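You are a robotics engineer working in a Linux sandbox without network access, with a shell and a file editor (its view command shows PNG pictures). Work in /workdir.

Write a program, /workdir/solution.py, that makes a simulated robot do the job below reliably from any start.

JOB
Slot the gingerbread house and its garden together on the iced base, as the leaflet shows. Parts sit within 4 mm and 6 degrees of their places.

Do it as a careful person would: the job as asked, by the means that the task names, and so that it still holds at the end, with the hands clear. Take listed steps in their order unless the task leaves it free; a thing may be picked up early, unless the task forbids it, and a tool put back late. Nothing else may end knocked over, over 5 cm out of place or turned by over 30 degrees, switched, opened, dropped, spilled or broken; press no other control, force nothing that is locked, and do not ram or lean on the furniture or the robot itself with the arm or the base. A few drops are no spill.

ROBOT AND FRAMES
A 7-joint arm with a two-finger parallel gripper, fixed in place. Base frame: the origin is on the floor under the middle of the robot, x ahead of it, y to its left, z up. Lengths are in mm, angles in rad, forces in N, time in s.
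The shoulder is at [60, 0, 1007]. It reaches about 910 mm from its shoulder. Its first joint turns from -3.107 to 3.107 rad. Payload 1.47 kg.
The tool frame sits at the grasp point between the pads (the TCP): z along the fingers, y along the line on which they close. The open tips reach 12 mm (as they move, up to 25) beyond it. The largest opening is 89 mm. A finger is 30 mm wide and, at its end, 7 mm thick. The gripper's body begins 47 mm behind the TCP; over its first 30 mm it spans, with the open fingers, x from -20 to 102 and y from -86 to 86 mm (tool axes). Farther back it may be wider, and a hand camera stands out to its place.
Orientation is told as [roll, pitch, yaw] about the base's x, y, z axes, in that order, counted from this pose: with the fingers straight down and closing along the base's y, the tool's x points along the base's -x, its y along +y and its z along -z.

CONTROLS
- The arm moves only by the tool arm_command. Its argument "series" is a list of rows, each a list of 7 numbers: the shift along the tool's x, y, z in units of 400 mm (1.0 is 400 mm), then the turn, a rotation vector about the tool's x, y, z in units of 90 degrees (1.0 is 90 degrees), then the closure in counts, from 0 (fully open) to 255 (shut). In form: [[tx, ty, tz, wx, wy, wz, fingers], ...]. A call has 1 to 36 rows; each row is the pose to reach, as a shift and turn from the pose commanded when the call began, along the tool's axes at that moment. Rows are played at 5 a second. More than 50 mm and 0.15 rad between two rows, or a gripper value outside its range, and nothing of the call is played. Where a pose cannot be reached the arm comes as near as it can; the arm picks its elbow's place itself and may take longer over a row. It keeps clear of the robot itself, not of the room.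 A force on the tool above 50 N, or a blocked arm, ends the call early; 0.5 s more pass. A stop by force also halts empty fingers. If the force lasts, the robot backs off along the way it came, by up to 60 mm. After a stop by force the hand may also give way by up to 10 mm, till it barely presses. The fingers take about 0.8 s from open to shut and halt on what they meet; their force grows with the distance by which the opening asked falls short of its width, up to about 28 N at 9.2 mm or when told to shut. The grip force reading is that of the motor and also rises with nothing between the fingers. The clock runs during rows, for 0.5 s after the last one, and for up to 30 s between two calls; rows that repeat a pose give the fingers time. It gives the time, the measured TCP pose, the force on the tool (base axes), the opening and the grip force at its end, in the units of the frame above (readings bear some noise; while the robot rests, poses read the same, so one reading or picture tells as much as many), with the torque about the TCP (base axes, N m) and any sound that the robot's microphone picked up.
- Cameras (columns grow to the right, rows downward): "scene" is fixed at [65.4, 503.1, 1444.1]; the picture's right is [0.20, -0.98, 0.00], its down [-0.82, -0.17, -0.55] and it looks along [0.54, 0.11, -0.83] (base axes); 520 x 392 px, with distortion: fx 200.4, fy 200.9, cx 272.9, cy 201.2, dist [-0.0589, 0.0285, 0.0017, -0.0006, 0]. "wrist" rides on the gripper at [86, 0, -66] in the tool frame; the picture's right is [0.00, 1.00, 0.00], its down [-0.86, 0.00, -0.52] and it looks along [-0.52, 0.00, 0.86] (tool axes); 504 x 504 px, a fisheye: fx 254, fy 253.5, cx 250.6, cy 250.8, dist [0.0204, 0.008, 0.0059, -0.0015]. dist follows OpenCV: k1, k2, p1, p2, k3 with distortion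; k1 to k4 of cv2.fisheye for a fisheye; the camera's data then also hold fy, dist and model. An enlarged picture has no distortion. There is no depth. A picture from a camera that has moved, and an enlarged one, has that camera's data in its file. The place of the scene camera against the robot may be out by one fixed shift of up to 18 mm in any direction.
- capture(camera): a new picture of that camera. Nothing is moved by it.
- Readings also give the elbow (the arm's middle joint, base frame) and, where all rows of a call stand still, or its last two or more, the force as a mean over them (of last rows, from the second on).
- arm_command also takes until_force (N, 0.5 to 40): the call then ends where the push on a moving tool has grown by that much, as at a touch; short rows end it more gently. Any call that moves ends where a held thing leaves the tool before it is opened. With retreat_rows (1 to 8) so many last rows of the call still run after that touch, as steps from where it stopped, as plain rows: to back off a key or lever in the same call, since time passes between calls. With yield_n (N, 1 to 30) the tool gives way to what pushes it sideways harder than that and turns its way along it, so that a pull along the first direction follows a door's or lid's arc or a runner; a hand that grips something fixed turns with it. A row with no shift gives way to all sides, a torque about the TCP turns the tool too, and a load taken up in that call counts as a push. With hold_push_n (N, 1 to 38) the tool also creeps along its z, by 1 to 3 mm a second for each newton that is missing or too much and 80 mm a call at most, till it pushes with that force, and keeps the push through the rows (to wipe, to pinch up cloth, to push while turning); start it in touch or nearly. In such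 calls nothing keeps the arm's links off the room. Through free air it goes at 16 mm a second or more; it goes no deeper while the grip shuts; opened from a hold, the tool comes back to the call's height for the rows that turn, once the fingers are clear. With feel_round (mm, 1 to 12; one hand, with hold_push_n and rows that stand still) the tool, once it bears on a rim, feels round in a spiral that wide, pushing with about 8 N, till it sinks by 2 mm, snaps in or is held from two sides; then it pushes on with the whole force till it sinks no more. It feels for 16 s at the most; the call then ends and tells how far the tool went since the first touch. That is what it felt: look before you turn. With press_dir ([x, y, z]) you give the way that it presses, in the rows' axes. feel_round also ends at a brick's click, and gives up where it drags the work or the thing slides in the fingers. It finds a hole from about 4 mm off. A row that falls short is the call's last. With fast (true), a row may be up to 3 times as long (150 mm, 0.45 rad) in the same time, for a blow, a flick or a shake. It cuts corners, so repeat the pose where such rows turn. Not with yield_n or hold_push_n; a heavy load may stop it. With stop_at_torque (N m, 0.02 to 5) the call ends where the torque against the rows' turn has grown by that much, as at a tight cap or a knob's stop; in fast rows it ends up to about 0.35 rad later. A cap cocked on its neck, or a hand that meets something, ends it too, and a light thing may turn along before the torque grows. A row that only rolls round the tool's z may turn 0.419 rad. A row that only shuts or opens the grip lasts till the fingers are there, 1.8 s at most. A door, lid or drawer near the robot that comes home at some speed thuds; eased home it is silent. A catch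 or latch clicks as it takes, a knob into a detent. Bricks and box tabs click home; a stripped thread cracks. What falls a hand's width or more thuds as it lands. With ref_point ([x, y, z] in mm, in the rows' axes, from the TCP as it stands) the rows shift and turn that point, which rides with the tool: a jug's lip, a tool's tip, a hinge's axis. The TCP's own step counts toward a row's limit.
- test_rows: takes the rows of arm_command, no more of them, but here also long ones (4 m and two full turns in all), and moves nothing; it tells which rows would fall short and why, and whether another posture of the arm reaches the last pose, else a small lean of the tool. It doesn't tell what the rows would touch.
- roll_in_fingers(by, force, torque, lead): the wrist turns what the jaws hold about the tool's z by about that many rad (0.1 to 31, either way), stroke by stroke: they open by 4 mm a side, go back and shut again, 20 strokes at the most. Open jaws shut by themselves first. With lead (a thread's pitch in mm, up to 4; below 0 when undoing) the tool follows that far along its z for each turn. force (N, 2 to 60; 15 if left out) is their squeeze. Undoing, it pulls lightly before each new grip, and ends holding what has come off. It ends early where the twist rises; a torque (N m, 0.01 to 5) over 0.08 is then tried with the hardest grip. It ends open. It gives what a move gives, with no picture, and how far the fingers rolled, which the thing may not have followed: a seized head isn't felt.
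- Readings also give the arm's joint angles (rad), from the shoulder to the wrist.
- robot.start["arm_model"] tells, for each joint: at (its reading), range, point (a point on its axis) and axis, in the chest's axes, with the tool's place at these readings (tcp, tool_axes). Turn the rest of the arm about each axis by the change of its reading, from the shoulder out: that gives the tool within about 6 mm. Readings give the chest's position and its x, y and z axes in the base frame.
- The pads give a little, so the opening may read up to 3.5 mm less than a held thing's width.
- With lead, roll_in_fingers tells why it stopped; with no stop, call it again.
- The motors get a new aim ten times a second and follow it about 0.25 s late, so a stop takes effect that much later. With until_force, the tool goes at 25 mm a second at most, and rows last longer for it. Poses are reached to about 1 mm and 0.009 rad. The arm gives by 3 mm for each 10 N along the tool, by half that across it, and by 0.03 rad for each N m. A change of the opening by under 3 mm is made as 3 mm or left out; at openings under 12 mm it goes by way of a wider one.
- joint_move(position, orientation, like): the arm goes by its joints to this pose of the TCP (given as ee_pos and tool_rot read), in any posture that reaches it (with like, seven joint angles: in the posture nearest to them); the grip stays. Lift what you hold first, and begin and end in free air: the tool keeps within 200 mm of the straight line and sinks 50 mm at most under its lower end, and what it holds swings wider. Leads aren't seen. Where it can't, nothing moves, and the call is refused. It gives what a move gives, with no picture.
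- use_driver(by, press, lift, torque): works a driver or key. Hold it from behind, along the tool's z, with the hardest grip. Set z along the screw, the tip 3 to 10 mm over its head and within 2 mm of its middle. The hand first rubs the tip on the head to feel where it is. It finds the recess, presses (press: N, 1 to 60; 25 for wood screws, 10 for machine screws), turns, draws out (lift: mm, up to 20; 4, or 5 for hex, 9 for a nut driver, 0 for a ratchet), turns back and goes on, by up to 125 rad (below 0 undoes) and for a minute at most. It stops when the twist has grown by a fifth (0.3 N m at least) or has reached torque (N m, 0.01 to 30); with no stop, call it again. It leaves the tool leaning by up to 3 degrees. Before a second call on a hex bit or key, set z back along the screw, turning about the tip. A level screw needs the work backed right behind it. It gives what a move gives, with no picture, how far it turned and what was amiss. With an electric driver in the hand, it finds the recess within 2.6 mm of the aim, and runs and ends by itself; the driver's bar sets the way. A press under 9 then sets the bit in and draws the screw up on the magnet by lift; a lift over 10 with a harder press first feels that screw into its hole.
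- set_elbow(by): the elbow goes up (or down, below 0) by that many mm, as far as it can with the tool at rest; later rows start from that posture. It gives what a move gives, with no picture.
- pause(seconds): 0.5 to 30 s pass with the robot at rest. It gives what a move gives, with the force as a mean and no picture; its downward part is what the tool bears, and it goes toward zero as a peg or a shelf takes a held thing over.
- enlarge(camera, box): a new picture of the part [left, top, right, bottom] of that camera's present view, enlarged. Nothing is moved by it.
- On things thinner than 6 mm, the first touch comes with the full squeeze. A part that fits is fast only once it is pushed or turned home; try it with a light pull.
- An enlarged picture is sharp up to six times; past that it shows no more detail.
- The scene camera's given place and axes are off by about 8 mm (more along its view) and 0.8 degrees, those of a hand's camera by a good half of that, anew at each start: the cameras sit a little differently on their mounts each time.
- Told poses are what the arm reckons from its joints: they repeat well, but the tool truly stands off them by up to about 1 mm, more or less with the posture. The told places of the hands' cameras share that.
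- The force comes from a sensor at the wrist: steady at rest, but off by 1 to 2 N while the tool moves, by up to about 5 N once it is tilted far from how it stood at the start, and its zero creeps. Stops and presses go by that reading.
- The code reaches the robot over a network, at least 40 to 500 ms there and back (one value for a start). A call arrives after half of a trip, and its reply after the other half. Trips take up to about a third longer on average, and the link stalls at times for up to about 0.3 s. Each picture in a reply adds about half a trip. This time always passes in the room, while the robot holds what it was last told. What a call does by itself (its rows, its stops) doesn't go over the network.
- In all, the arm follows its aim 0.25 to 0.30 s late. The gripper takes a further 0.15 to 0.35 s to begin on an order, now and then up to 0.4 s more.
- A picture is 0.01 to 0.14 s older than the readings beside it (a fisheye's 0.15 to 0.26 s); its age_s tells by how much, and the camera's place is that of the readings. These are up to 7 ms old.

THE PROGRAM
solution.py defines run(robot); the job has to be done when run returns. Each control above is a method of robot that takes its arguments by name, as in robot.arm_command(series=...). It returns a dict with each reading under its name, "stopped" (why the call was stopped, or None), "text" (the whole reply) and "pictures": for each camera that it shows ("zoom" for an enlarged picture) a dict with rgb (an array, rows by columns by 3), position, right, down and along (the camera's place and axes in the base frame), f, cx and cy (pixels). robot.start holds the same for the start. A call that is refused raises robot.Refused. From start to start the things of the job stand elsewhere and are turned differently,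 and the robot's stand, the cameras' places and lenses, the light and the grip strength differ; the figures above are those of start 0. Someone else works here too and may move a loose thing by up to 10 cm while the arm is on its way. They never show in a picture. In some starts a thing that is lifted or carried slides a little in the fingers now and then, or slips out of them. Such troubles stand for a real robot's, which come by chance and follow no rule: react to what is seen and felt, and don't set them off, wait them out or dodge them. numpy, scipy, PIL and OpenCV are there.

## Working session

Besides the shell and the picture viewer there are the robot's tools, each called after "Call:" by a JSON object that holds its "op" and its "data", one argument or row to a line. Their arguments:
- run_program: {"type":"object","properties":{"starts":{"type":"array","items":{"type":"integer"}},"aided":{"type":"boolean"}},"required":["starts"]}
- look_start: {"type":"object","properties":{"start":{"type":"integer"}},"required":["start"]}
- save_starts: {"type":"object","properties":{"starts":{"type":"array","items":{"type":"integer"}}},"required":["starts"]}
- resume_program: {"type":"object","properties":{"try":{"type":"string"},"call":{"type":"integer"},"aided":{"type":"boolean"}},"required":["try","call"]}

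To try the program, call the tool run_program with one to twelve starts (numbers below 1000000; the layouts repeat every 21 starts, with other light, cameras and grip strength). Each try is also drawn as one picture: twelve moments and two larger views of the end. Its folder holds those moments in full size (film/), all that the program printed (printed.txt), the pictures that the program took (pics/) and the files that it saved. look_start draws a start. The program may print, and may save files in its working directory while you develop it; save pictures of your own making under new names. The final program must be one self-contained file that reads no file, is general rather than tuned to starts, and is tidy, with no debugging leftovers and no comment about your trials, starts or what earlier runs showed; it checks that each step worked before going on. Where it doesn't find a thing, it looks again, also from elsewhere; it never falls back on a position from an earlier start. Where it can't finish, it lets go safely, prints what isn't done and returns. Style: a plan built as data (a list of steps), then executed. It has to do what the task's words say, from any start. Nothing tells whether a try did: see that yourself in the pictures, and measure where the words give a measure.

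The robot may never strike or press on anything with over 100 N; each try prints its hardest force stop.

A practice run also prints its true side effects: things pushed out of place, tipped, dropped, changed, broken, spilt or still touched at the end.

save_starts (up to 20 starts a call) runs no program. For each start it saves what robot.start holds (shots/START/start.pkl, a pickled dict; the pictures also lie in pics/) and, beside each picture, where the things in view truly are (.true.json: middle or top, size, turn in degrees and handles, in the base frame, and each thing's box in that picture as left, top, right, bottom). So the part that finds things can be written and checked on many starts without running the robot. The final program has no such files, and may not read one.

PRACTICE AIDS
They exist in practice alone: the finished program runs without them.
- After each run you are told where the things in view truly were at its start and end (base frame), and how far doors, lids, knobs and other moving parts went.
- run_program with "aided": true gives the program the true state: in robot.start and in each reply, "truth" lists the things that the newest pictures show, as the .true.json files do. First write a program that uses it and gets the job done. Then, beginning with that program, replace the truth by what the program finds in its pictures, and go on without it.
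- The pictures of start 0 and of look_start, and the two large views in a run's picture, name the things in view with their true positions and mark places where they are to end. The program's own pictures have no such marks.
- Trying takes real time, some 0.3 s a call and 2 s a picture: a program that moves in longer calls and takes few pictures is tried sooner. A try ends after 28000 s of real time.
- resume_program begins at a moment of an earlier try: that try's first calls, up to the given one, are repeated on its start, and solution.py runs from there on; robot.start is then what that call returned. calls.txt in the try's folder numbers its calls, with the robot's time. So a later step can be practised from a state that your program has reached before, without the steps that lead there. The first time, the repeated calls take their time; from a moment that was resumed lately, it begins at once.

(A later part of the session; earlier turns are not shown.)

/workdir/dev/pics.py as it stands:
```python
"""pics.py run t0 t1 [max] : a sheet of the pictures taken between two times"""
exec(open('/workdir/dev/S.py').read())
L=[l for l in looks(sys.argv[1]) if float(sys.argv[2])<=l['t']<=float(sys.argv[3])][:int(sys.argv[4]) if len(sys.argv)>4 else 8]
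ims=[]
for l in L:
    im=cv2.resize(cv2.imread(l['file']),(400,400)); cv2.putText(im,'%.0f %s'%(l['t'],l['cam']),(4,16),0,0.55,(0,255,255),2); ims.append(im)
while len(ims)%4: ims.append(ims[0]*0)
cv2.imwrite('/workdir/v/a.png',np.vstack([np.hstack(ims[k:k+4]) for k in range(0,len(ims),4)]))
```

```bash
cd /workdir; cat src/70_scene.py
```

```text
# ---------------------------------------------------------------------------------------------
# Looking, and getting about
# ---------------------------------------------------------------------------------------------

class Eyes:
    """Takes the pictures."""

    def __init__(self, robot, arm):
        self.robot, self.arm, self.wide = robot, arm, robot.start["pictures"]
        self.told_mount = inverse(arm.pose) @ told_pose(self.wide["wrist"])
        self.cameras = {"wrist": Camera(self.told_mount), "scene": Camera(np.eye(4))}
        for name, camera in self.cameras.items():
            camera.gains = grey_gains(self.wide[name]["rgb"])

    def view(self, name, picture):
        carrier = Frame(self.arm.pose if name == "wrist" else told_pose(picture))
        shape = hand(round(self.arm.opening))[name == "scene"]
        return View(picture, self.cameras[name], carrier, Body("hand", shape, self.arm.pose))

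    def look(self, name, points=None):
        """A view from that camera, enlarged round the points where they are in sight."""
        wide = self.view(name, self.wide[name])
        places = np.zeros((0, 2)) if points is None else wide.project(points)
        places = places[wide.shows(places, 0)]
        if len(places):
            size = int(np.clip(np.ptp(places, axis=0).max(), 84, 300))
            corner = np.clip((places.min(0) + places.max(0) - size) / 2, 0, (wide.width - size, wide.height - size))
            left, top = corner.astype(int).tolist()
            picture = self.robot.enlarge(camera=name, box=[left, top, left + size, top + size])["pictures"]["zoom"]
        else:
            picture = self.robot.capture(camera=name)["pictures"][name]
        if name == "wrist":
            self.arm.sighted(told_pose(picture) @ inverse(self.told_mount))
        return self.view(name, picture)


def around(body, margin):
    """The corners of a box round the body."""
    return carry(body.pose, list(product(*zip(body.shape.low - margin, body.shape.high + margin))))


def side_in_sight(part, lenses, bodies):
    """How much of a part's side, or of the snowman's face, can be seen from each of the lenses' places."""
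    points = carry(part.pose, part.shape.points[::len(part.shape.points) // 24 + 1])
    sights = unit(lenses[:, None] - points)
    rays = points[:, None] + sights[:, :, None] * np.arange(5, 125, 5)[:, None]
    size, facing = part.shape.high - part.shape.low, sights @ part.pose[:3, :2]
    seen = -2 * facing[..., 1] if part.kind is SNOWMEN else np.abs(facing) @ unit(size[1::-1])
    for body in bodies:
        if body is not part and body.shape.distance(carry(inverse(body.pose), points), 90).min() < 90:
            seen *= body.shape.distance(carry(inverse(body.pose), rays), 1).min(-1) > 0
    return seen.mean(1)


class Mover:
    """Takes the hand, and what it holds, from place to place without touching anything."""

    ROOM = 16.0
    LENS = np.array([86.0, 0.0, -66.0])
    UNSEEN = (Body("loose things", TABLE, shift(z=TABLE_HEIGHT + 52)),)

    def __init__(self, arm, bodies):
        self.arm, self.kinematics, self.bodies = arm, arm.kinematics, bodies

    def room(self, poses, cap=ROOM, also=()):
        arm, poses = self.arm, np.reshape(poses, (-1, 4, 4))
        others = [body for body in self.bodies if not body.rides_on(arm.tool)] + list(also)
        moving = [(hand(round(arm.opening))[1], np.eye(4))]
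        moving += [(body.shape, inverse(arm.pose) @ body.pose) for body in self.bodies if body.rides_on(arm.tool)]
        return np.min([clearance(shape, poses @ T, others, cap) for shape, T in moving], 0)

    def reaches(self, poses):
        return self.kinematics.postures(poses)[1].max() < np.inf

    def passable(self, poses, room):
        steps = np.array(steps_through(poses, 12, 0.08))
        return self.kinematics.stretch(steps).max() < 642 and self.room(steps, room + 0.1).min() >= room

    def ways_out(self, T):
        """Poses in free air to which a straight move leads from the pose, with their distances, the nearest first."""
        room, outward = min(6, self.room(T)[0]) - 1, self.kinematics.outward(T[:3, 3])
        moves = np.array(list(product((0, 35, 70, 110, 160, 230), (0, 60, 140, -70))))
        distances = np.abs(moves) @ (1, 1.5)
        ways = np.array([shift(*(lift * Z - pull * outward)) @ T for lift, pull in moves])
        free = (self.kinematics.postures(ways)[1] < np.inf) & (self.room(ways, also=self.UNSEEN) >= self.ROOM)
        return [(distances[k], ways[k]) for k in np.argsort(distances) if free[k] and (
            distances[k] == 0 or self.kinematics.stretch(T) > 640 or self.passable([T, ways[k]], room))]

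    def route(self, goal):
        """Poses that lead to the goal; none if no way is free."""
        arm = self.arm
        windings, (distance, angle) = arm.windings(goal, self.kinematics.postures(goal)[0][0]), apart(arm.pose, goal)
        if distance < 130 and angle < 0.5 and not windings:
            if self.passable([arm.pose, goal], min(6, *self.room([arm.pose, goal])) - 1.5):
                return [goal]
        pairs = product(self.ways_out(arm.pose), self.ways_out(goal))
        for (_, out), (_, back) in sorted(pairs, key=lambda pair: pair[0][0] + pair[1][0]):
            sweep = arm.sweep(out, back, windings)
            if self.reaches(sweep[::2]) and self.passable(sweep, self.ROOM - 1):
                return sweep + [goal]
        return []

    def travel(self, goal):
        arm = self.arm
        if not self.reaches(goal):
            raise Trouble("a pose is out of reach")
        for attempt in range(3):
            if self.kinematics.swivel(arm.joints) > 0.35:
                arm.raise_elbow()
            if attempt == 2 or (arm.is_tangled() and (attempt or apart(arm.pose, goal)[0] > 130)):
                self.untangle()
            route = self.route(goal)
            if route and arm.follow(route):
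                return
            if arm.stopped if route else not self.ways_out(goal):
                break
        raise Trouble("the arm didn't get through")

    def lookout(self, heading, lean):
        """The pose, high up, from which the hand camera looks over the table in that direction."""
        foot = shift(*self.kinematics.points[1, :2]) @ turn(Z, np.clip(heading, -2, 2))
        return foot @ shift(330 + 160 * lean, 0, TABLE_HEIGHT + 370) @ tool_turn(0, lean)

    def untangle(self):
        """Goes by the joints, in short stages and along the clearest curve, into the usual posture high up."""
        arm, kinematics = self.arm, self.kinematics
        arm.follow([way for _, way in self.ways_out(arm.pose)[:1]])
        goal = kinematics.postures(self.lookout(bearing(kinematics.outward(arm.pose[:3, 3])), 0))[0][0]
        bulges = np.random.default_rng(0).normal(size=(120, 1, 7)) * np.linspace(0, 0.7, 120)[:, None, None]
        shares = np.linspace(0, 1, 17)[1:, None] ** 1.5
        curves = arm.joints + shares * (goal - arm.joints) + np.sin(np.pi * shares ** 0.7) * bulges
        curves = np.clip(curves, kinematics.low - 0.1, kinematics.high + 0.1)
        tools, points, _ = kinematics.forward(curves.reshape(-1, 7))
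        inward = np.linalg.norm(np.stack([tools[:, :2, 3], points[:, 6, :2]]) - kinematics.points[1, :2], axis=2).min(0)
        danger = (ramp(-self.room(tools, 50), -50, 0) ** 2 + ramp(-inward, -260, -120) ** 2
                  + ramp(-points[:, 3, 2], -TABLE_HEIGHT - 220, -TABLE_HEIGHT - 80) ** 2)
        best = np.argmin(danger.reshape(len(curves), -1).sum(1) + 0.1 * np.linalg.norm(bulges[:, 0], axis=1))
        for k, (T, joints) in enumerate(zip(tools.reshape(len(curves), -1, 4, 4)[best], curves[best]), 1):
            if k == len(shares) or np.abs(joints - arm.joints).max() > 0.3:
                if not arm.jump(T, joints) and arm.stopped:
                    break

    def vantages(self, point, distances, part=None):
        """Goes to one pose after another from which the hand camera sees the point, each from a new side.

        With a part, it prefers poses that show the part's side.
        """
        outward, used = bearing(self.kinematics.outward(point)), []
        leans = [(0, 0), (40, 0), (55, 0)] + [(25, towards) for towards in range(0, 360, 60)]
        turns = np.array([tool_turn(outward + yaw * DEG, lean * DEG, outward + towards * DEG)
                          for yaw in range(-140, 141, 35) for lean, towards in leans])
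        sights = unit([(-0.18, 0, 1)] + ([(-0.3, -0.8, 1), (-0.3, 0.8, 1)] if part else []))

        def angles(A, B):
            return np.arccos(np.clip((np.einsum("kij,ij->k", A[:, :3, :3], B[:3, :3]) - 1) / 2, -1, 1))

        for distance in distances:
            poses = np.concatenate([shift(*point) @ turns @ shift(*-self.LENS - distance * sight) for sight in sights])
            lenses = carry_many(poses, self.LENS[None])[:, 0]
            costs = self.kinematics.postures(poses)[1] + 0.5 * leaning(poses) + 0.3 * angles(poses, self.arm.pose)
            for T, lens in used:
                costs += 2 * ramp(-angles(poses, T), -1.6, 0) + 3 * ramp(unit(lenses - point) @ unit(lens - point), 0.8, 1)
            if part:
                costs -= 7 * side_in_sight(part, lenses, self.bodies)
            costs[self.room(poses, 30) < 30] = np.inf
            for k in np.argsort(costs)[:min(6, np.isfinite(costs).sum())]:
                try:
                    self.travel(poses[k])
                except Trouble:
                    continue
                used.append((poses[k], lenses[k]))
                yield
                break

    def overview(self, heading, lean):
        T = self.lookout(heading, lean)
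        if self.arm.pose[2, 3] < TABLE_HEIGHT + 340 or not self.arm.jump(T, self.kinematics.postures(T)[0][0]):
            self.travel(T)


# ---------------------------------------------------------------------------------------------
# Keeping track of where things are
# ---------------------------------------------------------------------------------------------

# Each board's shape, its marks while nothing has been taken from it, and those that last.
BOARDS = {"base": (BASE, BASE_MARKS, BASE_MARKS), "rack": (RACK, FULL_RACK_MARKS, RACK_MARKS),
          "tray": (TRAY, FULL_TRAY_MARKS, TRAY_MARKS)}
ON_TABLE = freedom((5, 5, 0.03), (0.03, 0.03, 1.5))
JUST_MEASURED = freedom((1.5, 1.5, 0.03), (0.03, 0.03, 0.4))
UNDER_HAND = freedom((5, 5, 1), (0.15, 0.15, 1.5))
UPSETS = (np.eye(4), rocked(X, 11), rocked(X, -11), shift(z=DEPTH), rocked(Y, 7), rocked(Y, -7))


class Scene:
    """Finds the things on the table and measures them."""

    def __init__(self, eyes, mover):
        self.eyes, self.mover, self.bodies = eyes, mover, mover.bodies
        self.table = Body("table", TABLE, shift(z=TABLE_HEIGHT))
        self.boards = {name: Body(name, shape, np.eye(4)) for name, (shape, *_) in BOARDS.items()}
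        self.base, self.leaflet = self.boards["base"], Body("leaflet", LEAFLET, np.eye(4))
        self.parts = [Part(step, step.stock, self.boards[step.board]) if step.board else Part(step, np.eye(4))
                      for step in PLAN]
        self.bodies.append(self.table)
        self.surveyed = False

    def load(self, board):
        return [board] + [part for part in self.parts if part.parent is board]

    def know(self, *bodies):
        self.bodies += [body for body in bodies if body not in self.bodies]

    def forget(self, body):
        self.bodies[:] = [other for other in self.bodies if other is not body]

    def fit(self, views, bodies, free, reach, priors=None):
        """A fit in which boards lie level on the table, and the fixed camera may be a little off."""
        level = {board: spot(*board.position[:2], self.table.position[2] - board.shape.low[2], bearing(board.pose[:, 0]))
                 for board in self.boards.values() if board in free}
        fixed = self.eyes.cameras["scene"]
        if any(view.camera is fixed for view in views):
            free = {fixed: freedom(1.5, 0.02)} | free
        return Fit(views, bodies, free, self.bodies, reach, level | (priors or {}))

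    def look_over(self, turns, lean=25):
        """Wide views of the table from high up, round the direction of the base."""
        heading, views = bearing(self.mover.kinematics.outward(self.base.position)), []
        for angle in turns:
            with suppress(Trouble):
                self.mover.overview(heading + angle * DEG, lean * DEG)
            views.append(self.eyes.look("wrist"))
        return views

    def survey(self):
        """Finds the boards and the leaflet, and calibrates both cameras on them."""
        eyes, height = self.eyes, self.table.position[2]
        first = [eyes.view(name, picture) for name, picture in eyes.wide.items()]
        self.base.local = max((vote([view], BASE_MARKS, height) for view in first), key=lambda found: found[0])[1]
        views = self.look_over((0,), 50) + self.look_over((40, 0, -40))
        for board in self.boards.values():
            self.guess_board(board, views)
            self.know(*self.load(board))
        self.leaflet.local = vote(views, LEAFLET_MARKS, height, 100, 6)[1]
        if clearance(LEAFLET, self.leaflet.pose, self.boards.values(), 5)[0] > -5:
            self.know(self.leaflet)
        for board in self.boards.values():
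            self.find_board(board, self.calibrate if board is self.base else self.measure_board)
        self.calibrate_fixed_camera()
        self.surveyed = True
        return views

    def guess_board(self, board, views):
        _, at_first, lasting = BOARDS[board.name]
        pattern, near = (lasting, board.pose) if self.surveyed else (at_first, None)
        board.local = vote(views, pattern, self.table.position[2], near=near)[1] @ shift(z=BOARD)

    def find_board(self, board, measure):
        """Measures a board where it should be; if it isn't there, looks for it, farther round each time."""
        last = board.local
        for turns in ((), (0, 40, -40), (80, 20, -20, -80), (120, 60, -60, -120)):
            if turns:
                self.guess_board(board, self.look_over(turns))
            if measure(board):
                return
            board.local = last
        raise Trouble(f"the {board.name} isn't to be seen")

    def calibrate(self, base):
        """Measures the base from several sides, and with it the hand camera's mount and colour cast."""
        camera, views, fit = self.eyes.cameras["wrist"], [], None
        for _ in self.mover.vantages(base.position, (320, 220, 220, 220)):
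            views.append(self.eyes.look("wrist", around(base, 10)))
            if len(views) == 1:
                self.balance(views[0])
                if self.fit(views, [base], {base: freedom(10, (0.5, 0.5, 3))}, 14).support(base)[1] < 0.5:
                    return False
        if len(views) > 2:
            fit = self.fit(views, [base], {base: freedom(10, (0.05, 0.05, 3)), camera: freedom(5, 0.6)}, 10,
                           {camera: self.eyes.told_mount})
            self.table.local = shift(z=base.position[2] + BASE.low[2])
        return fit is not None and fit.support(base)[1] > 0.6

    def balance(self, view):
        """Sets a camera's gains so that the icing on the base is white."""
        cells = np.array(list(product(range(-120, 121, 4), range(-100, 101, 4), [0])))
        places = view.project(carry(self.base.pose, cells))
        columns, rows = places[view.shows(places)].astype(int).T
        if len(rows) > 200:
            view.camera.gains = grey_gains(view.picture["rgb"][rows, columns])
            view.balance()

    def calibrate_fixed_camera(self):
        camera = self.eyes.cameras["scene"]
        views = [self.eyes.look("scene", around(board, 25)) for board in self.boards.values()]
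        self.balance(views[0])
        for view in views:
            view.balance()
        seen, guessed = vote(views[:1], BASE_MARKS, self.table.position[2])
        offset = self.base.position - guessed[:3, 3] - BOARD * Z
        if seen > 0.5 and np.linalg.norm(offset) < 50:
            camera.local = shift(*(offset @ views[0].pose[:3, :3]))
        bodies = [body for board in self.boards.values() for body in self.load(board)]
        self.fit(views, bodies, {camera: freedom(15, 1)}, 14, {camera: np.eye(4)})

    def measure_board(self, board):
        """Measures a board and what stands on it from above. Tells whether it is there."""
        for _ in self.mover.vantages(carry(board.pose, board.shape.centre), (320, 260)):
            view = self.eyes.look("wrist", around(board, 20))
            fit = self.fit([view], self.load(board), {board: freedom((10, 10, 1.5), (0.15, 0.15, 3))}, 16)
            found, shares = np.array([fit.support(body) for body in self.load(board)]).T
            if (found[0] > 80 and shares[0] > 0.65) or found.sum() > 0.5 * (found / (shares + 1e-9)).sum() + 20:
                return True
        return False

    def misfits(self, board):
        """The parts on a board that a look from above doesn't show as they should be."""
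        for _ in self.mover.vantages(carry(board.pose, board.shape.centre), (300,)):
            fit = self.fit([self.eyes.look("wrist", around(board, 20))], self.load(board), {board: ON_TABLE}, 8)
            return [part for part in self.load(board)[1:] if fit.support(part)[1] < 0.5]
        return []

    def measure(self, part, closely):
        """Measures a part where it should be, or from afar its board. Tells whether it is there."""
        board = part.parent
        view = self.eyes.look("wrist", around(part, 90 if board and not closely else 30))
        if not board:
            part.put(part.pose, Frame(shift(*part.middle)))
            fit = self.fit([view], [part], {part.parent: ON_TABLE}, 6 if closely else 10)
        elif closely:
            fit = self.fit([view], self.load(board), {part: part.kind.play, board: JUST_MEASURED}, 3.5)
        else:
            fit = self.fit([view], self.load(board), {board: ON_TABLE}, 10)
        found = fit.finds(part) or (board and not closely and fit.finds(board))
        if not found:
            fit.undo()
        part.put(part.pose, board)
        return found

    def measure_held(self, part, place, wary):
        """Measures how the part lies in the fingers, and the board under it. Tells whether the board is there.

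        The hand camera judges heights poorly. So the part is taken to sit as deep in the fingers as it
        did, unless a wary look with both cameras shows plainly that it has slid.
        """
        board, goal, hold = place.parent, Body("", part.shape, place.goal()), part.parent
        near = [body for body in self.load(board)[1:] if np.linalg.norm(body.position - goal.position) < 110]
        view = self.eyes.look("wrist", np.r_[around(part, 8), around(goal, 20)])

        def fitted(views, slid, reach):
            free = {board: UNDER_HAND, hold: hold.play(slid)} | {body: freedom(0.5, 0.3) for body in near}
            fit = self.fit(views, [board, part] + near, free, reach, {hold: hold.likeliest()})
            found = any(fit.finds(body) for body in [board] + near)
            fit.undo(near if found else free)
            return fit, found

        if wary and hold.flat:
            fit, _ = fitted([view, self.eyes.look("scene", around(goal, 70))], True, 8)
            slip = between(fit.before[hold], hold.local)
            if not (fit.finds(part) and (hold.felt or slip[2] < -4 or abs(slip[4]) > 2.3 * DEG)):
                hold.local = fit.before[hold]
        fit, found = fitted([view], False, 5)
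        if part.kind is CANES and hold.flat:
            self.count_stripes(view, part, fit.before[hold])
        hold.measured |= found
        return found

    def count_stripes(self, view, cane, before):
        """Finds the tilt of a held cane. Its stripes look alike, so the fit starts from several."""
        hold, results = cane.parent, []
        start = before @ shift(y=between(before, hold.local)[1])
        for angle in (0, 3, -3, 6, -6):
            hold.local = start @ turn(Y, angle * DEG)
            fit = self.fit([view], [cane], {hold: freedom((1.5, 0.05, 0.02), (0.15, 3, 0.15))}, 2.5, {hold: start})
            results.append((fit.support(cane)[0] * (1 - 0.01 * abs(angle)), hold.local))
        hold.local = max(results, key=lambda result: result[0])[1]

    def examine(self, part, from_here=False):
        """Tells whether a part is about where it should be, and measures it."""
        if part.kind is not SNOWMEN:
            return bool(self.look_round(part, from_here))
        for _ in range(3):
            views = self.look_round(part)
            if not views:
                return False
            before = part.pose
            if not self.find_nose(part, views):
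                part.local = part.local @ turn(Z, 120 * DEG)
            if apart(before, part.pose)[1] < 25 * DEG:
                break
        return True

    def look_round(self, part, from_here=False):
        """Measures a part from two sides. Returns the views, if they show it."""
        points, board = around(part, 25), part.parent
        views = [self.eyes.look("wrist", points)] if from_here else []
        for _ in self.mover.vantages(points.mean(0), [200] * (2 - len(views)), part):
            views.append(self.eyes.look("wrist", points))
        if not views:
            return []
        free = {part: part.kind.misfit if board else freedom(3, 5)}
        if board:
            free |= {board: ON_TABLE} | {view.carrier: freedom(0.5, 0.12) for view in views}
        believed, best, found = part.local, 0.0, {}
        for k, upset in enumerate(UPSETS):
            part.local = believed @ upset
            fit = self.fit(views, self.load(board) if board else [part], free, 6)
            share = fit.support(part)[1] - 0.15 * (k > 0)
            if fit.finds(part) and share > max(best, 0.4) and not (board and fit.doubts(part)):
                best, found = share, {frame: frame.local for frame in free}
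            fit.undo()
            if best > 0.65:
                break
        for frame, local in ({part: believed} | found).items():
            frame.local = local
        if found and not board:
            self.lay_level(part)
        return views if found else []

    def relief(self):
        """The height of the table, or of a board, in each cell of the map, and whether a slot is there."""
        height = self.table.position[2]
        low, high = (np.array([board.shape.distance(carry(inverse(board.pose), plane(height + z))) < 0
                               for board in self.boards.values()]) for z in (4, 16))
        relief = np.max([np.where(cells, board.position[2], height) for cells, board in zip(low, self.boards.values())], 0)
        return relief, maximum_filter((low & ~high).any(0), 3)

    def lay_level(self, part):
        """Takes a part that is seen all but at rest on the table or on a board to lie just so."""
        up, middle = part.level_side(), part.middle
        if up is not None:
            T = stood(part.shape, turn(np.cross(up, Z), 1) @ pose(part.pose[:3, :3]))
            ground = [self.table] + list(self.boards.values())
            for floor in [body.position[2] for body in ground]:
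                there = shift(*middle[:2], floor) @ T
                if abs(carry(there, part.shape.centre)[2] - middle[2]) < 3:
                    if abs(clearance(part.shape, there, ground, 1)[0]) < 0.5:
                        return part.put(there)

    def find(self, part, views=()):
        """Searches for a part that isn't where it should be. Tells whether it is found."""
        self.forget(part)
        tried = []
        for point in self.hunches(part, views):
            if sum(np.linalg.norm(point - other) < 30 for other in tried) < 2:
                tried.append(point)
                if self.identify(part, point):
                    return True
        return False

    def hunches(self, part, views):
        """Where to look for a part: wherever something stands out, and on the boards.

        With no views to start from, the part was seen before, and the search spreads from there.
        """
        height, last = self.table.position[2] + 28, None if views else part.middle[:2]
        if not views:
            yield np.r_[last, height]
        for turns in ((0, 40, -40), (20, -20, -65, 65), (0, 45, 90, -45, -90)):
            points = list(self.oddities(views or self.look_over(turns), height)[:4])
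            points += [np.r_[carry(board.pose, board.shape.centre)[:2], height] for board in self.boards.values()]
            yield from points if last is None else sorted(points, key=lambda point: np.linalg.norm(point[:2] - last))
            views = ()

    def oddities(self, views, height):
        """Points within reach where the views show something unknown on the table, the plainest first."""
        known, cells = [body for body in self.bodies if body is not self.table], plane(height)
        busy, seen = sum(corners_and_curves(view, view.cover(known + [view.hand], 4) | view.cover(
            [body for body in known if body is self.leaflet], 20), height) for view in views)
        reach = np.linalg.norm((cells - self.mover.kinematics.points[1])[..., :2], axis=-1)
        score = busy / (seen + 1) * (reach > 250) * (reach < 950)
        for body in known:
            if body.parent is None:
                margin = 28 if body is self.leaflet else 8
                score *= body.shape.distance(carry(inverse(body.pose), cells - 18 * Z), 30) > margin
        peaks = (score == maximum_filter(score, 19)) & (score > 0.03)
        return cells[peaks][np.argsort(-score[peaks])]

    def identify(self, part, point):
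        """Looks from several sides whether the part is near the point, and measures how it lies.

        Where something like it shows, but not how it lies, it looks again, at that thing's side.
        """
        views = []
        for count, radius in ((3, 140), (2, part.shape.radius + 55), (2, part.shape.radius + 55)):
            area = point + np.c_[np.r_[circle(radius), circle(radius / 2)], np.zeros(48)]
            vantages = self.mover.vantages(point, [240] * count, part if views else None)
            views = views[-2:] + [self.eyes.look("wrist", area) for _ in vantages]
            likely, fits = self.recognise(part, point, views) if len(views) > 1 else (False, False)
            if fits:
                self.know(part)
                if part.kind is SNOWMEN:
                    self.find_nose(part, views)
                if self.examine(part):
                    return True
                self.forget(part)
            if not (likely or fits):
                return False
            point = part.middle
        return False

    def recognise(self, part, point, views):
        """Tells whether the views show something like the part, and whether its outline fits; if so, puts it there."""
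        known = [body for body in self.bodies if body is not self.table]
        ghost, middle = Body(part.name, part.shape, np.eye(4)), shift(*part.shape.centre)

        def tried(T, reach=4):
            ghost.put(T, Frame(T @ middle))
            fit = Fit(views, [ghost], {ghost.parent: freedom(4, 6)}, self.bodies + [ghost], reach)
            found, share = fit.support(ghost)
            if part.kind is CANES:
                share = min(share, 1.6 * fit.support(ghost, top=40)[1])
            gap = clearance(part.shape, ghost.pose, self.bodies, 10)[0]
            adrift = max(ramp(gap, 2.5, 8), ramp(-gap, 2, 4))
            found *= all(np.mean(body.shape.distance(carry(inverse(body.pose) @ ghost.pose, part.shape.points)) < 1) < 0.6
                         for body in known if isinstance(body, Part))
            found *= np.linalg.norm(ghost.position[:2] - self.mover.kinematics.points[1, :2]) < 950
            return found * share ** 2 * (1 - 0.8 * adrift), found > 30 and share > 0.55, ghost.pose

        def best(results):
            return max(results, key=lambda result: result[0])

        sheets = [Sheet(view, part.shape, point, known) for view in views]
        step = part.step
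        homes = [self.base.pose @ step.place] + ([self.boards[step.board].pose @ step.stock] if step.board else [])
        poses = np.array(likely_poses(sheets, part.kind, point, homes, *self.relief()) + [part.pose])
        agreement = sum(sheet.agreement(poses) for sheet in sheets)
        first = best(map(tried, poses))
        alike = first[2] @ part.kind.lookalikes
        alike = alike[np.argsort(-sum(sheet.agreement(alike) for sheet in sheets))[:24]]
        result = best([first, *map(tried, alike)])
        _, fits, T = result if result[1] else best([result] + [tried(T, 0.12 * part.shape.radius + 3) for T in poses])
        likely = agreement.max() > 0.3
        if fits or likely:
            part.put(T if fits else poses[agreement.argmax()])
        return likely, fits

    def find_nose(self, snowman, views):
        """Turns the snowman about his axis to where the views show his nose. Tells whether they do."""
        angles, nose = np.arange(0, 360, 1.5) * DEG, np.array([(0, -y, 38) for y in (12.2, 13.2, 14.2)])
        points = carry_many(snowman.pose @ np.array([turn(Z, angle) for angle in angles]), nose)
        score = np.zeros(len(angles))
        for view in views:
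            depth, _ = view.trace(points[:, 1], [Body("", Shape(*SNOWMAN.solids[:-1]), snowman.pose)])
            clear = depth > np.linalg.norm(points[:, 1] - view.pose[:3, 3], axis=1)
            score += clear * likeness(ORANGE, view.sample(view.project(points))).mean(1)
        score = gaussian_filter1d(score, 2.5, mode="wrap")
        if score.max() > 0.25:
            snowman.local = snowman.local @ turn(Z, angles[score.argmax()])
        return score.max() > 0.25
```

```bash
cd /workdir; cat src/60_plan.py; cat dev/t61.py; cat dev/t57.py
```

```text
# ---------------------------------------------------------------------------------------------
# The plan
# ---------------------------------------------------------------------------------------------

# A pinch: the point between the pads, the line on which they close, the width, and what it costs.
# One that skims takes a part that lies flat, with the pads' corners just over the ground.
# A makeshift one holds well enough to shift a part, but not to set it in.
Pinch = namedtuple("Pinch", "point axis width cost skims makeshift", defaults=(0, False, False))
Step = namedtuple("Step", "kind label place entry board stock")

AS_IS = (np.eye(4),)
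EITHER_WAY = (np.eye(4), turn(Z, np.pi))
ON_A_FACE = (UPRIGHT, UPRIGHT.T)
ON_AN_END = (turn(Y, np.pi / 2), turn(Y, -np.pi / 2))
ROLLED = tuple(turn(X, 98 * DEG) @ turn(Z, angle * DEG) for angle in range(0, 360, 15))
FIRMLY = 8.0
TOLERANCE = np.array([4, 6 * DEG])


def flips(group, point):
    """The turns of a symmetry group about a point."""
    return np.array([shift(*point) @ pose(R) @ shift(*-point) for R in Rotation.create_group(group).as_matrix()])


def rocked(axis, degrees):
    """A part's move as it tips in its slot."""
    return shift(z=DEPTH / 2) @ turn(axis, degrees * DEG) @ shift(z=-DEPTH / 2)


class Kind:
    """What is alike in the parts of one kind.

    rests: how it may be turned where it lies on level ground
    stances: how it may be turned where it is stood in a spare slot, to be gripped anew
    squeeze: how far past its width the fingers are told to close, for gingerbread dents
    window: by how much it may miss its place, along its x and y, and still go in
    slack, wobble: how far it can shift, and turn about its axes, where it stands in stock
    sway: by how many degrees it may be tilted when it hasn't gone in right
    lean: by how many degrees its own weight tips it to its +x, till the hole stops it
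    lookalikes: the moves after which it looks much as before
    """

    def __init__(self, shape, symmetries, pinches, rests=ON_A_FACE, stances=(), squeeze=4.6, window=(0.8, 0.5),
                 slack=2, wobble=(4, 0.05, 2), sway=4, lean=0, lookalikes=None):
        self.shape, self.symmetries, self.pinches = shape, symmetries, pinches
        self.rests, self.stances, self.squeeze, self.window = rests, stances, squeeze, window
        self.settles = rocked(Y, lean)
        self.lookalikes = flips("D2", shape.centre) if lookalikes is None else lookalikes
        self.play, self.misfit = freedom((slack, slack, 0.05), wobble), freedom(2, (sway, sway, 4))


class Place(Frame):
    """Where a part is set, along z. The stance is its pose there.

    entry: how far over the place it first meets what takes it, or 0 where it is just set down
    """

    def __init__(self, T, board, entry, window=(2, 2), stance=np.eye(4)):
        self.put(T, board)
        self.entry, self.window, self.stance = entry, np.array(window), stance

    def goal(self, offset=(0, 0), level=0.0):
        return self.pose @ shift(*offset, level) @ self.stance


class Part(Body):
    """A part of the kit, with the step that puts it in its place."""

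    def __init__(self, step, local, parent=None):
        super().__init__(step.label, step.kind.shape, local, parent)
        self.kind, self.step, self.puts, self.rounds, self.vain_grips = step.kind, step, 0, 0, []

    @property
    def middle(self):
        return carry(self.pose, self.shape.centre)

    def as_seen(self, points):
        """The fingers squash what they hold."""
        if not isinstance(self.parent, Hold):
            return points
        return carry(inverse(self.local), carry(self.local, points) * (1, self.parent.squash, 1))

    def home(self, base):
        """Its pose in its place, turned the way that is nearest to how it is."""
        place = base.pose @ self.step.place @ self.kind.settles
        return min((place @ T for T in self.kind.symmetries), key=lambda T: apart(T, self.pose)[1])

    def error(self, base):
        """How far the part is from its place, or turned from it, as a share of the tolerance."""
        middle = shift(*self.shape.centre)
        return np.max(apart(self.home(base) @ middle, self.pose @ middle) / TOLERANCE)

    def level_side(self):
        """The way that is up if the part is all but level, as it may lie on the ground; else None."""
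        up = max((self.pose[:3, :3] @ rest[2, :3] for rest in self.kind.rests), key=lambda up: up[2])
        return up if up[2] > np.cos(4 * DEG) else None


class Hold(Frame):
    """Where a part is pinched: y across the pads, and z towards what is up at the part's goal."""

    def __init__(self, arm, part, transfer, origin):
        up = unit((transfer.place.goal() @ transfer.grip)[2, :3] * (1, 0, 1))
        tip = fingertip(transfer.width)
        pads = np.array(list(product(range(-15, 16), [transfer.width / 2], tip - np.arange(20))))
        gaps = part.shape.distance(carry(transfer.grip, pads), 20)
        super().__init__(pose(np.c_[np.cross(Y, up), Y, up], pads[gaps < gaps.min() + 1].mean(0) * (1, 0, 1)), arm.tool)
        self.squash = 1 - np.clip(transfer.width - arm.opening, 0, 1.2) / transfer.width
        self.first, self.width, self.origin, self.place = self.local, transfer.width, origin, transfer.place
        self.flat = transfer.width < THICK + 3 and abs(transfer.grip[1, 1]) > 0.9
        self.lay_level, self.measured, self.felt = part.level_side() is not None, False, False
        self.skims = self.lay_level and part.kind.rests is ON_A_FACE
        part.local, part.parent = inverse(transfer.grip @ self.local), self

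    def play(self, slid):
        """How far the part may be off in the fingers.

        The pads keep a flat one parallel. It may have been taken off centre, and later a touch may turn it.
        """
        if not self.flat:
            return freedom((0.4 if self.skims else 1.5, 0.4, 0.02), 1.5 if self.measured else 0.7)
        if slid:
            return freedom((2, 0.4, 0.5 if self.felt else 4), (0.15, 2, 0.15))
        along, deep, turned = (0.1, 0.1, 1.5) if self.measured else (1.5, 0.5, 0.2)
        return freedom((along, 0.4, deep), (0.15, turned, 0.15))

    def likeliest(self):
        return self.first @ twist(between(self.first, self.local) * (self.flat, 0, 1, 0, self.flat, 0))

    def let_out(self, depth):
        """Takes in that the part reaches that much farther down than it seemed to."""
        self.local, self.felt = self.first @ shift(z=between(self.first, self.local)[2] - depth), True


def by_faces(shape, width=THICK, pitch=5):
    """Pinches across the faces of a flat part."""
    points = np.array(list(product(np.arange(-60, 61, pitch), [0], np.arange(2, 108, 3))), float)
    return [Pinch(point, Y, width) for point in points[shape.distance(points, 9) < 8]]


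def by_edges(width, xs, zs, degrees=0):
    """Pinches across the edges of a flat part, on a line that slopes down to its +x by that angle."""
    return [Pinch(np.array([x, 0.0, z]), turn(Y, degrees * DEG)[:3, 0], width, 3, True) for x, z in product(xs, zs)]


def round_about(heights, width, angles=range(0, 180, 15)):
    """Pinches across the z axis of a round part."""
    return [Pinch(Z * z, turn(Z, angle * DEG)[:3, 0], width) for z in heights for angle in angles]


def makeshift(pinches):
    return [pinch._replace(cost=3, makeshift=True) for pinch in pinches]


TREE_TIPS = by_edges(54, [0], [12]) + by_edges(45.4, [0], [31]) + by_edges(34.8, [0], [49])
GABLE_TABS = makeshift(by_edges(TAB, [39.1], [83.4], 40) + by_edges(TAB, [-39.1], [83.4], -40))

WALLS = Kind(WALL, EITHER_WAY, by_faces(WALL) + by_edges(62, (-50, -25, 0, 25, 50), [31], 90), stances=ON_AN_END)
DOORS = Kind(DOOR, EITHER_WAY, by_faces(DOOR) + by_edges(30, [0], (15, 25, 31)), stances=AS_IS, squeeze=FIRMLY)
GABLES = Kind(GABLE, EITHER_WAY, by_faces(GABLE) + GABLE_TABS)
SNOWMEN = Kind(SNOWMAN, AS_IS, round_about([38], 22.6, range(-30, 31, 15)) + round_about([16.5], 30),
               AS_IS + ROLLED, squeeze=FIRMLY, window=(0.65, 0.65), wobble=0.3)
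ROOFS = Kind(ROOF, EITHER_WAY, round_about([13], 18, [0]) + makeshift(round_about([13], 18, range(15, 180, 15))), AS_IS,
             squeeze=5.3, window=(2, 0.8), wobble=(0.05, 0.05, 4), lookalikes=flips("D2", THICK / 2 * Z))
CHIMNEYS = Kind(CHIMNEY, EITHER_WAY, round_about([30], 31.2, [0]) + round_about([30], 27.2, [90]),
                AS_IS + ON_A_FACE + ON_AN_END + (turn(X, np.pi),), squeeze=4, window=(2, 2), wobble=(0.05, 0.05, 4),
                sway=0.3, lookalikes=flips("O", CHIMNEY.centre))
DARK_TREES = Kind(DARK_TREE, EITHER_WAY, by_faces(DARK_TREE) + TREE_TIPS, stances=AS_IS)
LIGHT_TREES = Kind(LIGHT_TREE, EITHER_WAY, by_faces(LIGHT_TREE) + TREE_TIPS, stances=AS_IS)
CANES = Kind(CANE, AS_IS, by_faces(CANE, 8) + by_edges(8, [0], (24, 28, 32, 35, 38)), squeeze=FIRMLY,
             window=(0.45, 0.45), slack=0.5, wobble=(1.5, 0.5, 10), lean=5.5,
             lookalikes=np.concatenate([shift(z=z) @ flips("D12", 26 * Z) for z in (-8, 0, 8)]))
FENCES = Kind(FENCE, EITHER_WAY, by_faces(FENCE) + by_edges(70, [0], (15, 26)) + by_edges(36.4, (-28, 0, 28), [18.2], 90),
              stances=ON_AN_END)


def in_slot(x, y, degrees=0):
    return spot(x, y, -DEPTH, degrees * DEG)


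def in_stock(x, y):
    return shift(x, y, -STOCK_DEPTH)


def in_hole(x, y):
    return in_stock(x, y) @ turn(Y, 2 * DEG)


def on_slope(side):
    return shift(35.8 * side, 40, 69.8) @ turn(Y, SLOPE * side)


# The leaflet's steps. Places are in the base's frame, the entry is how far over its place a part
# first meets what takes it, and the stock is where the kit holds the part.
PLAN = [
    Step(WALLS, "left side wall", in_slot(-45, 40, 90), DEPTH, "rack", in_stock(66, -60)),
    Step(WALLS, "right side wall", in_slot(45, 40, 90), DEPTH, "rack", in_stock(-66, -60)),
    Step(DOORS, "door", in_slot(0, -12), DEPTH, "rack", in_stock(0, -235)),
    Step(GABLES, "back gable", in_slot(0, 80), 62, "rack", in_stock(66, 0)),
    Step(GABLES, "front gable", in_slot(0, 0), 62, "rack", in_stock(-66, 0)),
    Step(SNOWMEN, "snowman", in_slot(-112, 70), DEPTH, None, None),
    Step(ROOFS, "left roof panel", on_slope(-1), 11, "tray", shift(-64)),
    Step(ROOFS, "right roof panel", on_slope(1), 11, "tray", shift(64)),
    Step(CHIMNEYS, "chimney", shift(0, 40, 96.9), 0, "tray", shift(0, -177)),
    Step(DARK_TREES, "left dark tree half", in_slot(-102, -35), DEPTH, "rack", in_stock(-34, -120)),
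    Step(DARK_TREES, "right dark tree half", in_slot(102, -35), DEPTH, "rack", in_stock(-100, -120)),
    Step(LIGHT_TREES, "left light tree half", in_slot(-102, -35, 90), 66, "rack", in_stock(34, -120)),
    Step(LIGHT_TREES, "right light tree half", in_slot(102, -35, 90), 66, "rack", in_stock(100, -120)),
    Step(CANES, "left candy cane", in_slot(-34, -58, 180), DEPTH, "tray", in_hole(-95.7, -113)),
    Step(CANES, "right candy cane", in_slot(34, -58), DEPTH, "tray", in_hole(-35.7, -113)),
    Step(FENCES, "left fence", in_slot(-78, -94), DEPTH, "rack", in_stock(66, -180)),
    Step(FENCES, "right fence", in_slot(78, -94), DEPTH, "rack", in_stock(-66, -180)),
]


def propped(x, angle):
    """The foot and the stance of a flat part that leans, at that slope, on the front end of a side wall."""
    return shift(x, -16 - (53 * np.cos(angle) + 3.5) / np.sin(angle)), turn(X, angle - np.pi / 2) @ shift(y=-THICK / 2)


SPARE_SLOTS = [step.place for step in PLAN if step.kind is FENCES]
PROPS = [propped(x, degrees * DEG) for degrees in (55, 45, 65, 38) for x in (45, -45)]


exec(open('/workdir/dev/t57.py').read().split("if __name__")[0].replace("if s['t']<=t+.05]","if s['t']<=t+.05 and (NEED is None or NEED in [b[0] for b in s['bodies']])]"))
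NEED='left candy cane'
sc=state_scene('040_start73',991.5); pl=Planner(sc); p=sc.parts[13]; K=sc.mover.kinematics
t0=time.time(); r=pl.slide(p); print(r and (carry(inverse(sc.base.pose),r.place.position)-carry(inverse(sc.base.pose),p.position),lean_of(p.pose@r.grip)/DEG,r.width,pl.can_be_taken(p,r.place.pose)),time.time()-t0)
NEED=None
for run,t,k in (('040_start72',588.4,6),('040_start72',468.4,6)):
    sc=state_scene(run,t); pl=Planner(sc); p=sc.parts[k]; t0=time.time(); r=pl.aside(p); print(show(sc,p,r),between(p.pose,r.place.goal()).round(1),time.time()-t0)
    p.put(r.place.goal()); print(show(sc,p,pl.onward(p)))
exec(open('/workdir/dev/rec.py').read().split("def rec_case")[0])
def state_scene(run,t):
    S=[s for s in pickle.load(open(f'/workdir/runs/{run}/states.pkl','rb')) if s['t']<=t+.05][-1]
    sc=Scene.__new__(Scene); sc.mover=FakeMover(); sc.mover.kinematics=Kinematics(S['start'])
    sc.table=Body('table',TABLE,np.eye(4)); sc.leaflet=Body('leaflet',LEAFLET,np.eye(4)); sc.boards={k:Body(k,s[0],np.eye(4)) for k,s in BOARDS.items()}; sc.base=sc.boards['base']
    sc.parts=[Part(s,np.eye(4)) for s in PLAN]; named={b.name:b for b in sc.parts+list(sc.boards.values())+[sc.table,sc.leaflet]}; sc.bodies=[]
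    for n,T,p in S['bodies']: named[n].put(T)
    for n,T,p in S['bodies']: named[n].put(T,named.get(p)); sc.bodies.append(named[n])
    return sc
if __name__=='__main__':
    sc=state_scene('039_start52',1872.8); pl=Planner(sc); p=sc.parts[2]; K=sc.mover.kinematics
    print(show(sc,p,pl.best(p,pl.own_places(p))))
    print(show(sc,p,pl.best(p,[Place(p.pose,sc.base,9)])))
    grips,widths,c=grips_of(p.kind); others=[b for b in sc.bodies if b is not p]
    g=grips[(widths==30)&(lean_of(p.pose@grips)<66*DEG)]; H=hand(40)[1]
    for T in (p.pose,p.home(sc.base)):
        a=stubbing(T@g,30,others,1.5)==0; b=clearance(H,T@g,others,6)>1.5; q,w=K.postures(T@g)
        print(len(g),a.sum(),b.sum(),(a&b).sum(),(w<99).sum(),(a&b&(w<99)).sum())
        for k in np.flatnonzero(a&b)[:12]: print('   ',g[k][:3,3].round(),g[k][:3,0].round(1),'%.0f'%(lean_of(T@g[k])/DEG),q[k],w[k])
```

```bash
cd /workdir; python3 dev/pics.py 043_start16 255 356; awk '$1>225 && $1<420' runs/043_start16/dev.log | grep -v SHORT | grep -v '^ *[0-9.]* *  *\(fit\|       \)' | cut -c1-200 | head -70
```

```text
 230.2   route [-0.  0.  0.] [0. 0. 0.] 0.1s
 234.5   route [-0.  0.  0.] [0. 0. 0.] 0.2s
 238.8   examined False [-393.6  155.3   -4.5    0.6   -0.2  -17.7] 
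 250.3   route [-0.  0.  0.] [-0.  0.  0.] 0.1s
 255.2   route [0. 0. 0.] [0. 0. 0.] 0.1s
 260.2   RECOGNISE (np.True_, np.True_) [239. 678. 767.] [237.  713.1 761.8] [ 0. -1.  0.] 
 260.2   route [0. 0. 0.] [0. 0. 0.] 0.2s
 277.7   route [0. 0. 0.] [-0.  0.  0.] 0.2s
 283.0   examined True [-377.1  145.1    9.7  -89.2   14.   -14. ] 
 283.0   route [0. 0. 0.] [0. 0. 0.] 0.1s
 286.2   misfits rack ['back gable', 'front gable']
 286.2   route [-0.  0.  0.] [0. 0. 0.] 0.2s
 294.8   route [0. 0. 0.] [-0.  0.  0.] 0.2s
 299.9   examined True [-124.9 -290.2   -2.7   -5.7   -4.4   72.2] 
 299.9   inspected back gable False
 299.9   route [-0.  0.  0.] [-0.  0.  0.] 0.2s
 306.7   route [0. 0. 0.] [0. 0. 0.] 0.2s
 310.8   examined True [-166.7 -335.3   -2.8   -5.4   -3.9   72.1] 
 310.8   inspected front gable False
 310.8   grip None 0.0s
 310.8   grip None 0.0s
 310.8   grip None 0.0s
 310.8   grip None 0.0s
 310.8   grip None 0.0s
 310.8   grip None 0.0s
 310.8   grip None 0.0s
 310.8   grip None 0.0s
 310.8   grip None 0.0s
 310.8   grip None 0.0s
 310.8   grip None 0.0s
 310.8   grip None 0.0s
 310.8   grip None 0.0s
 310.8   grip None 0.0s
 310.8   grip None 0.0s
 310.8   grip None 0.0s
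 310.8   grip None 0.0s
 310.8   grip None 0.0s
 310.8   grip None 0.0s
 310.8   grip None 0.0s
 310.8   grip None 0.0s
 310.8   grip None 0.0s
 310.8   grip None 0.0s
 310.8   grip None 0.0s
 310.8   grip None 0.0s
 310.8   grip None 0.0s
 310.8   grip None 0.0s
 310.8   grip None 0.0s
 310.8   grip None 0.0s
 310.8   grip None 0.0s
 310.8   grip None 0.0s
 310.8   grip None 0.0s
 310.8   grip None 0.0s
 310.8   grip None 0.0s
 310.8   grip None 0.0s
 310.8   grip None 0.0s
 310.8   grip None 0.0s
 310.8   grip None 0.0s
 310.8   grip None 0.0s
 310.8   grip None 0.0s
 310.8   grip None 0.0s
 310.8   grip None 0.0s
 310.8   grip None 0.0s
 310.8   grip None 0.0s
 310.8   grip None 0.0s
 310.8   grip None 0.0s
 310.8   grip None 0.0s
 310.8   grip None 0.0s
 310.8   grip None 0.0s
 310.8   grip None 0.0s
 310.8   grip None 0.0s
```

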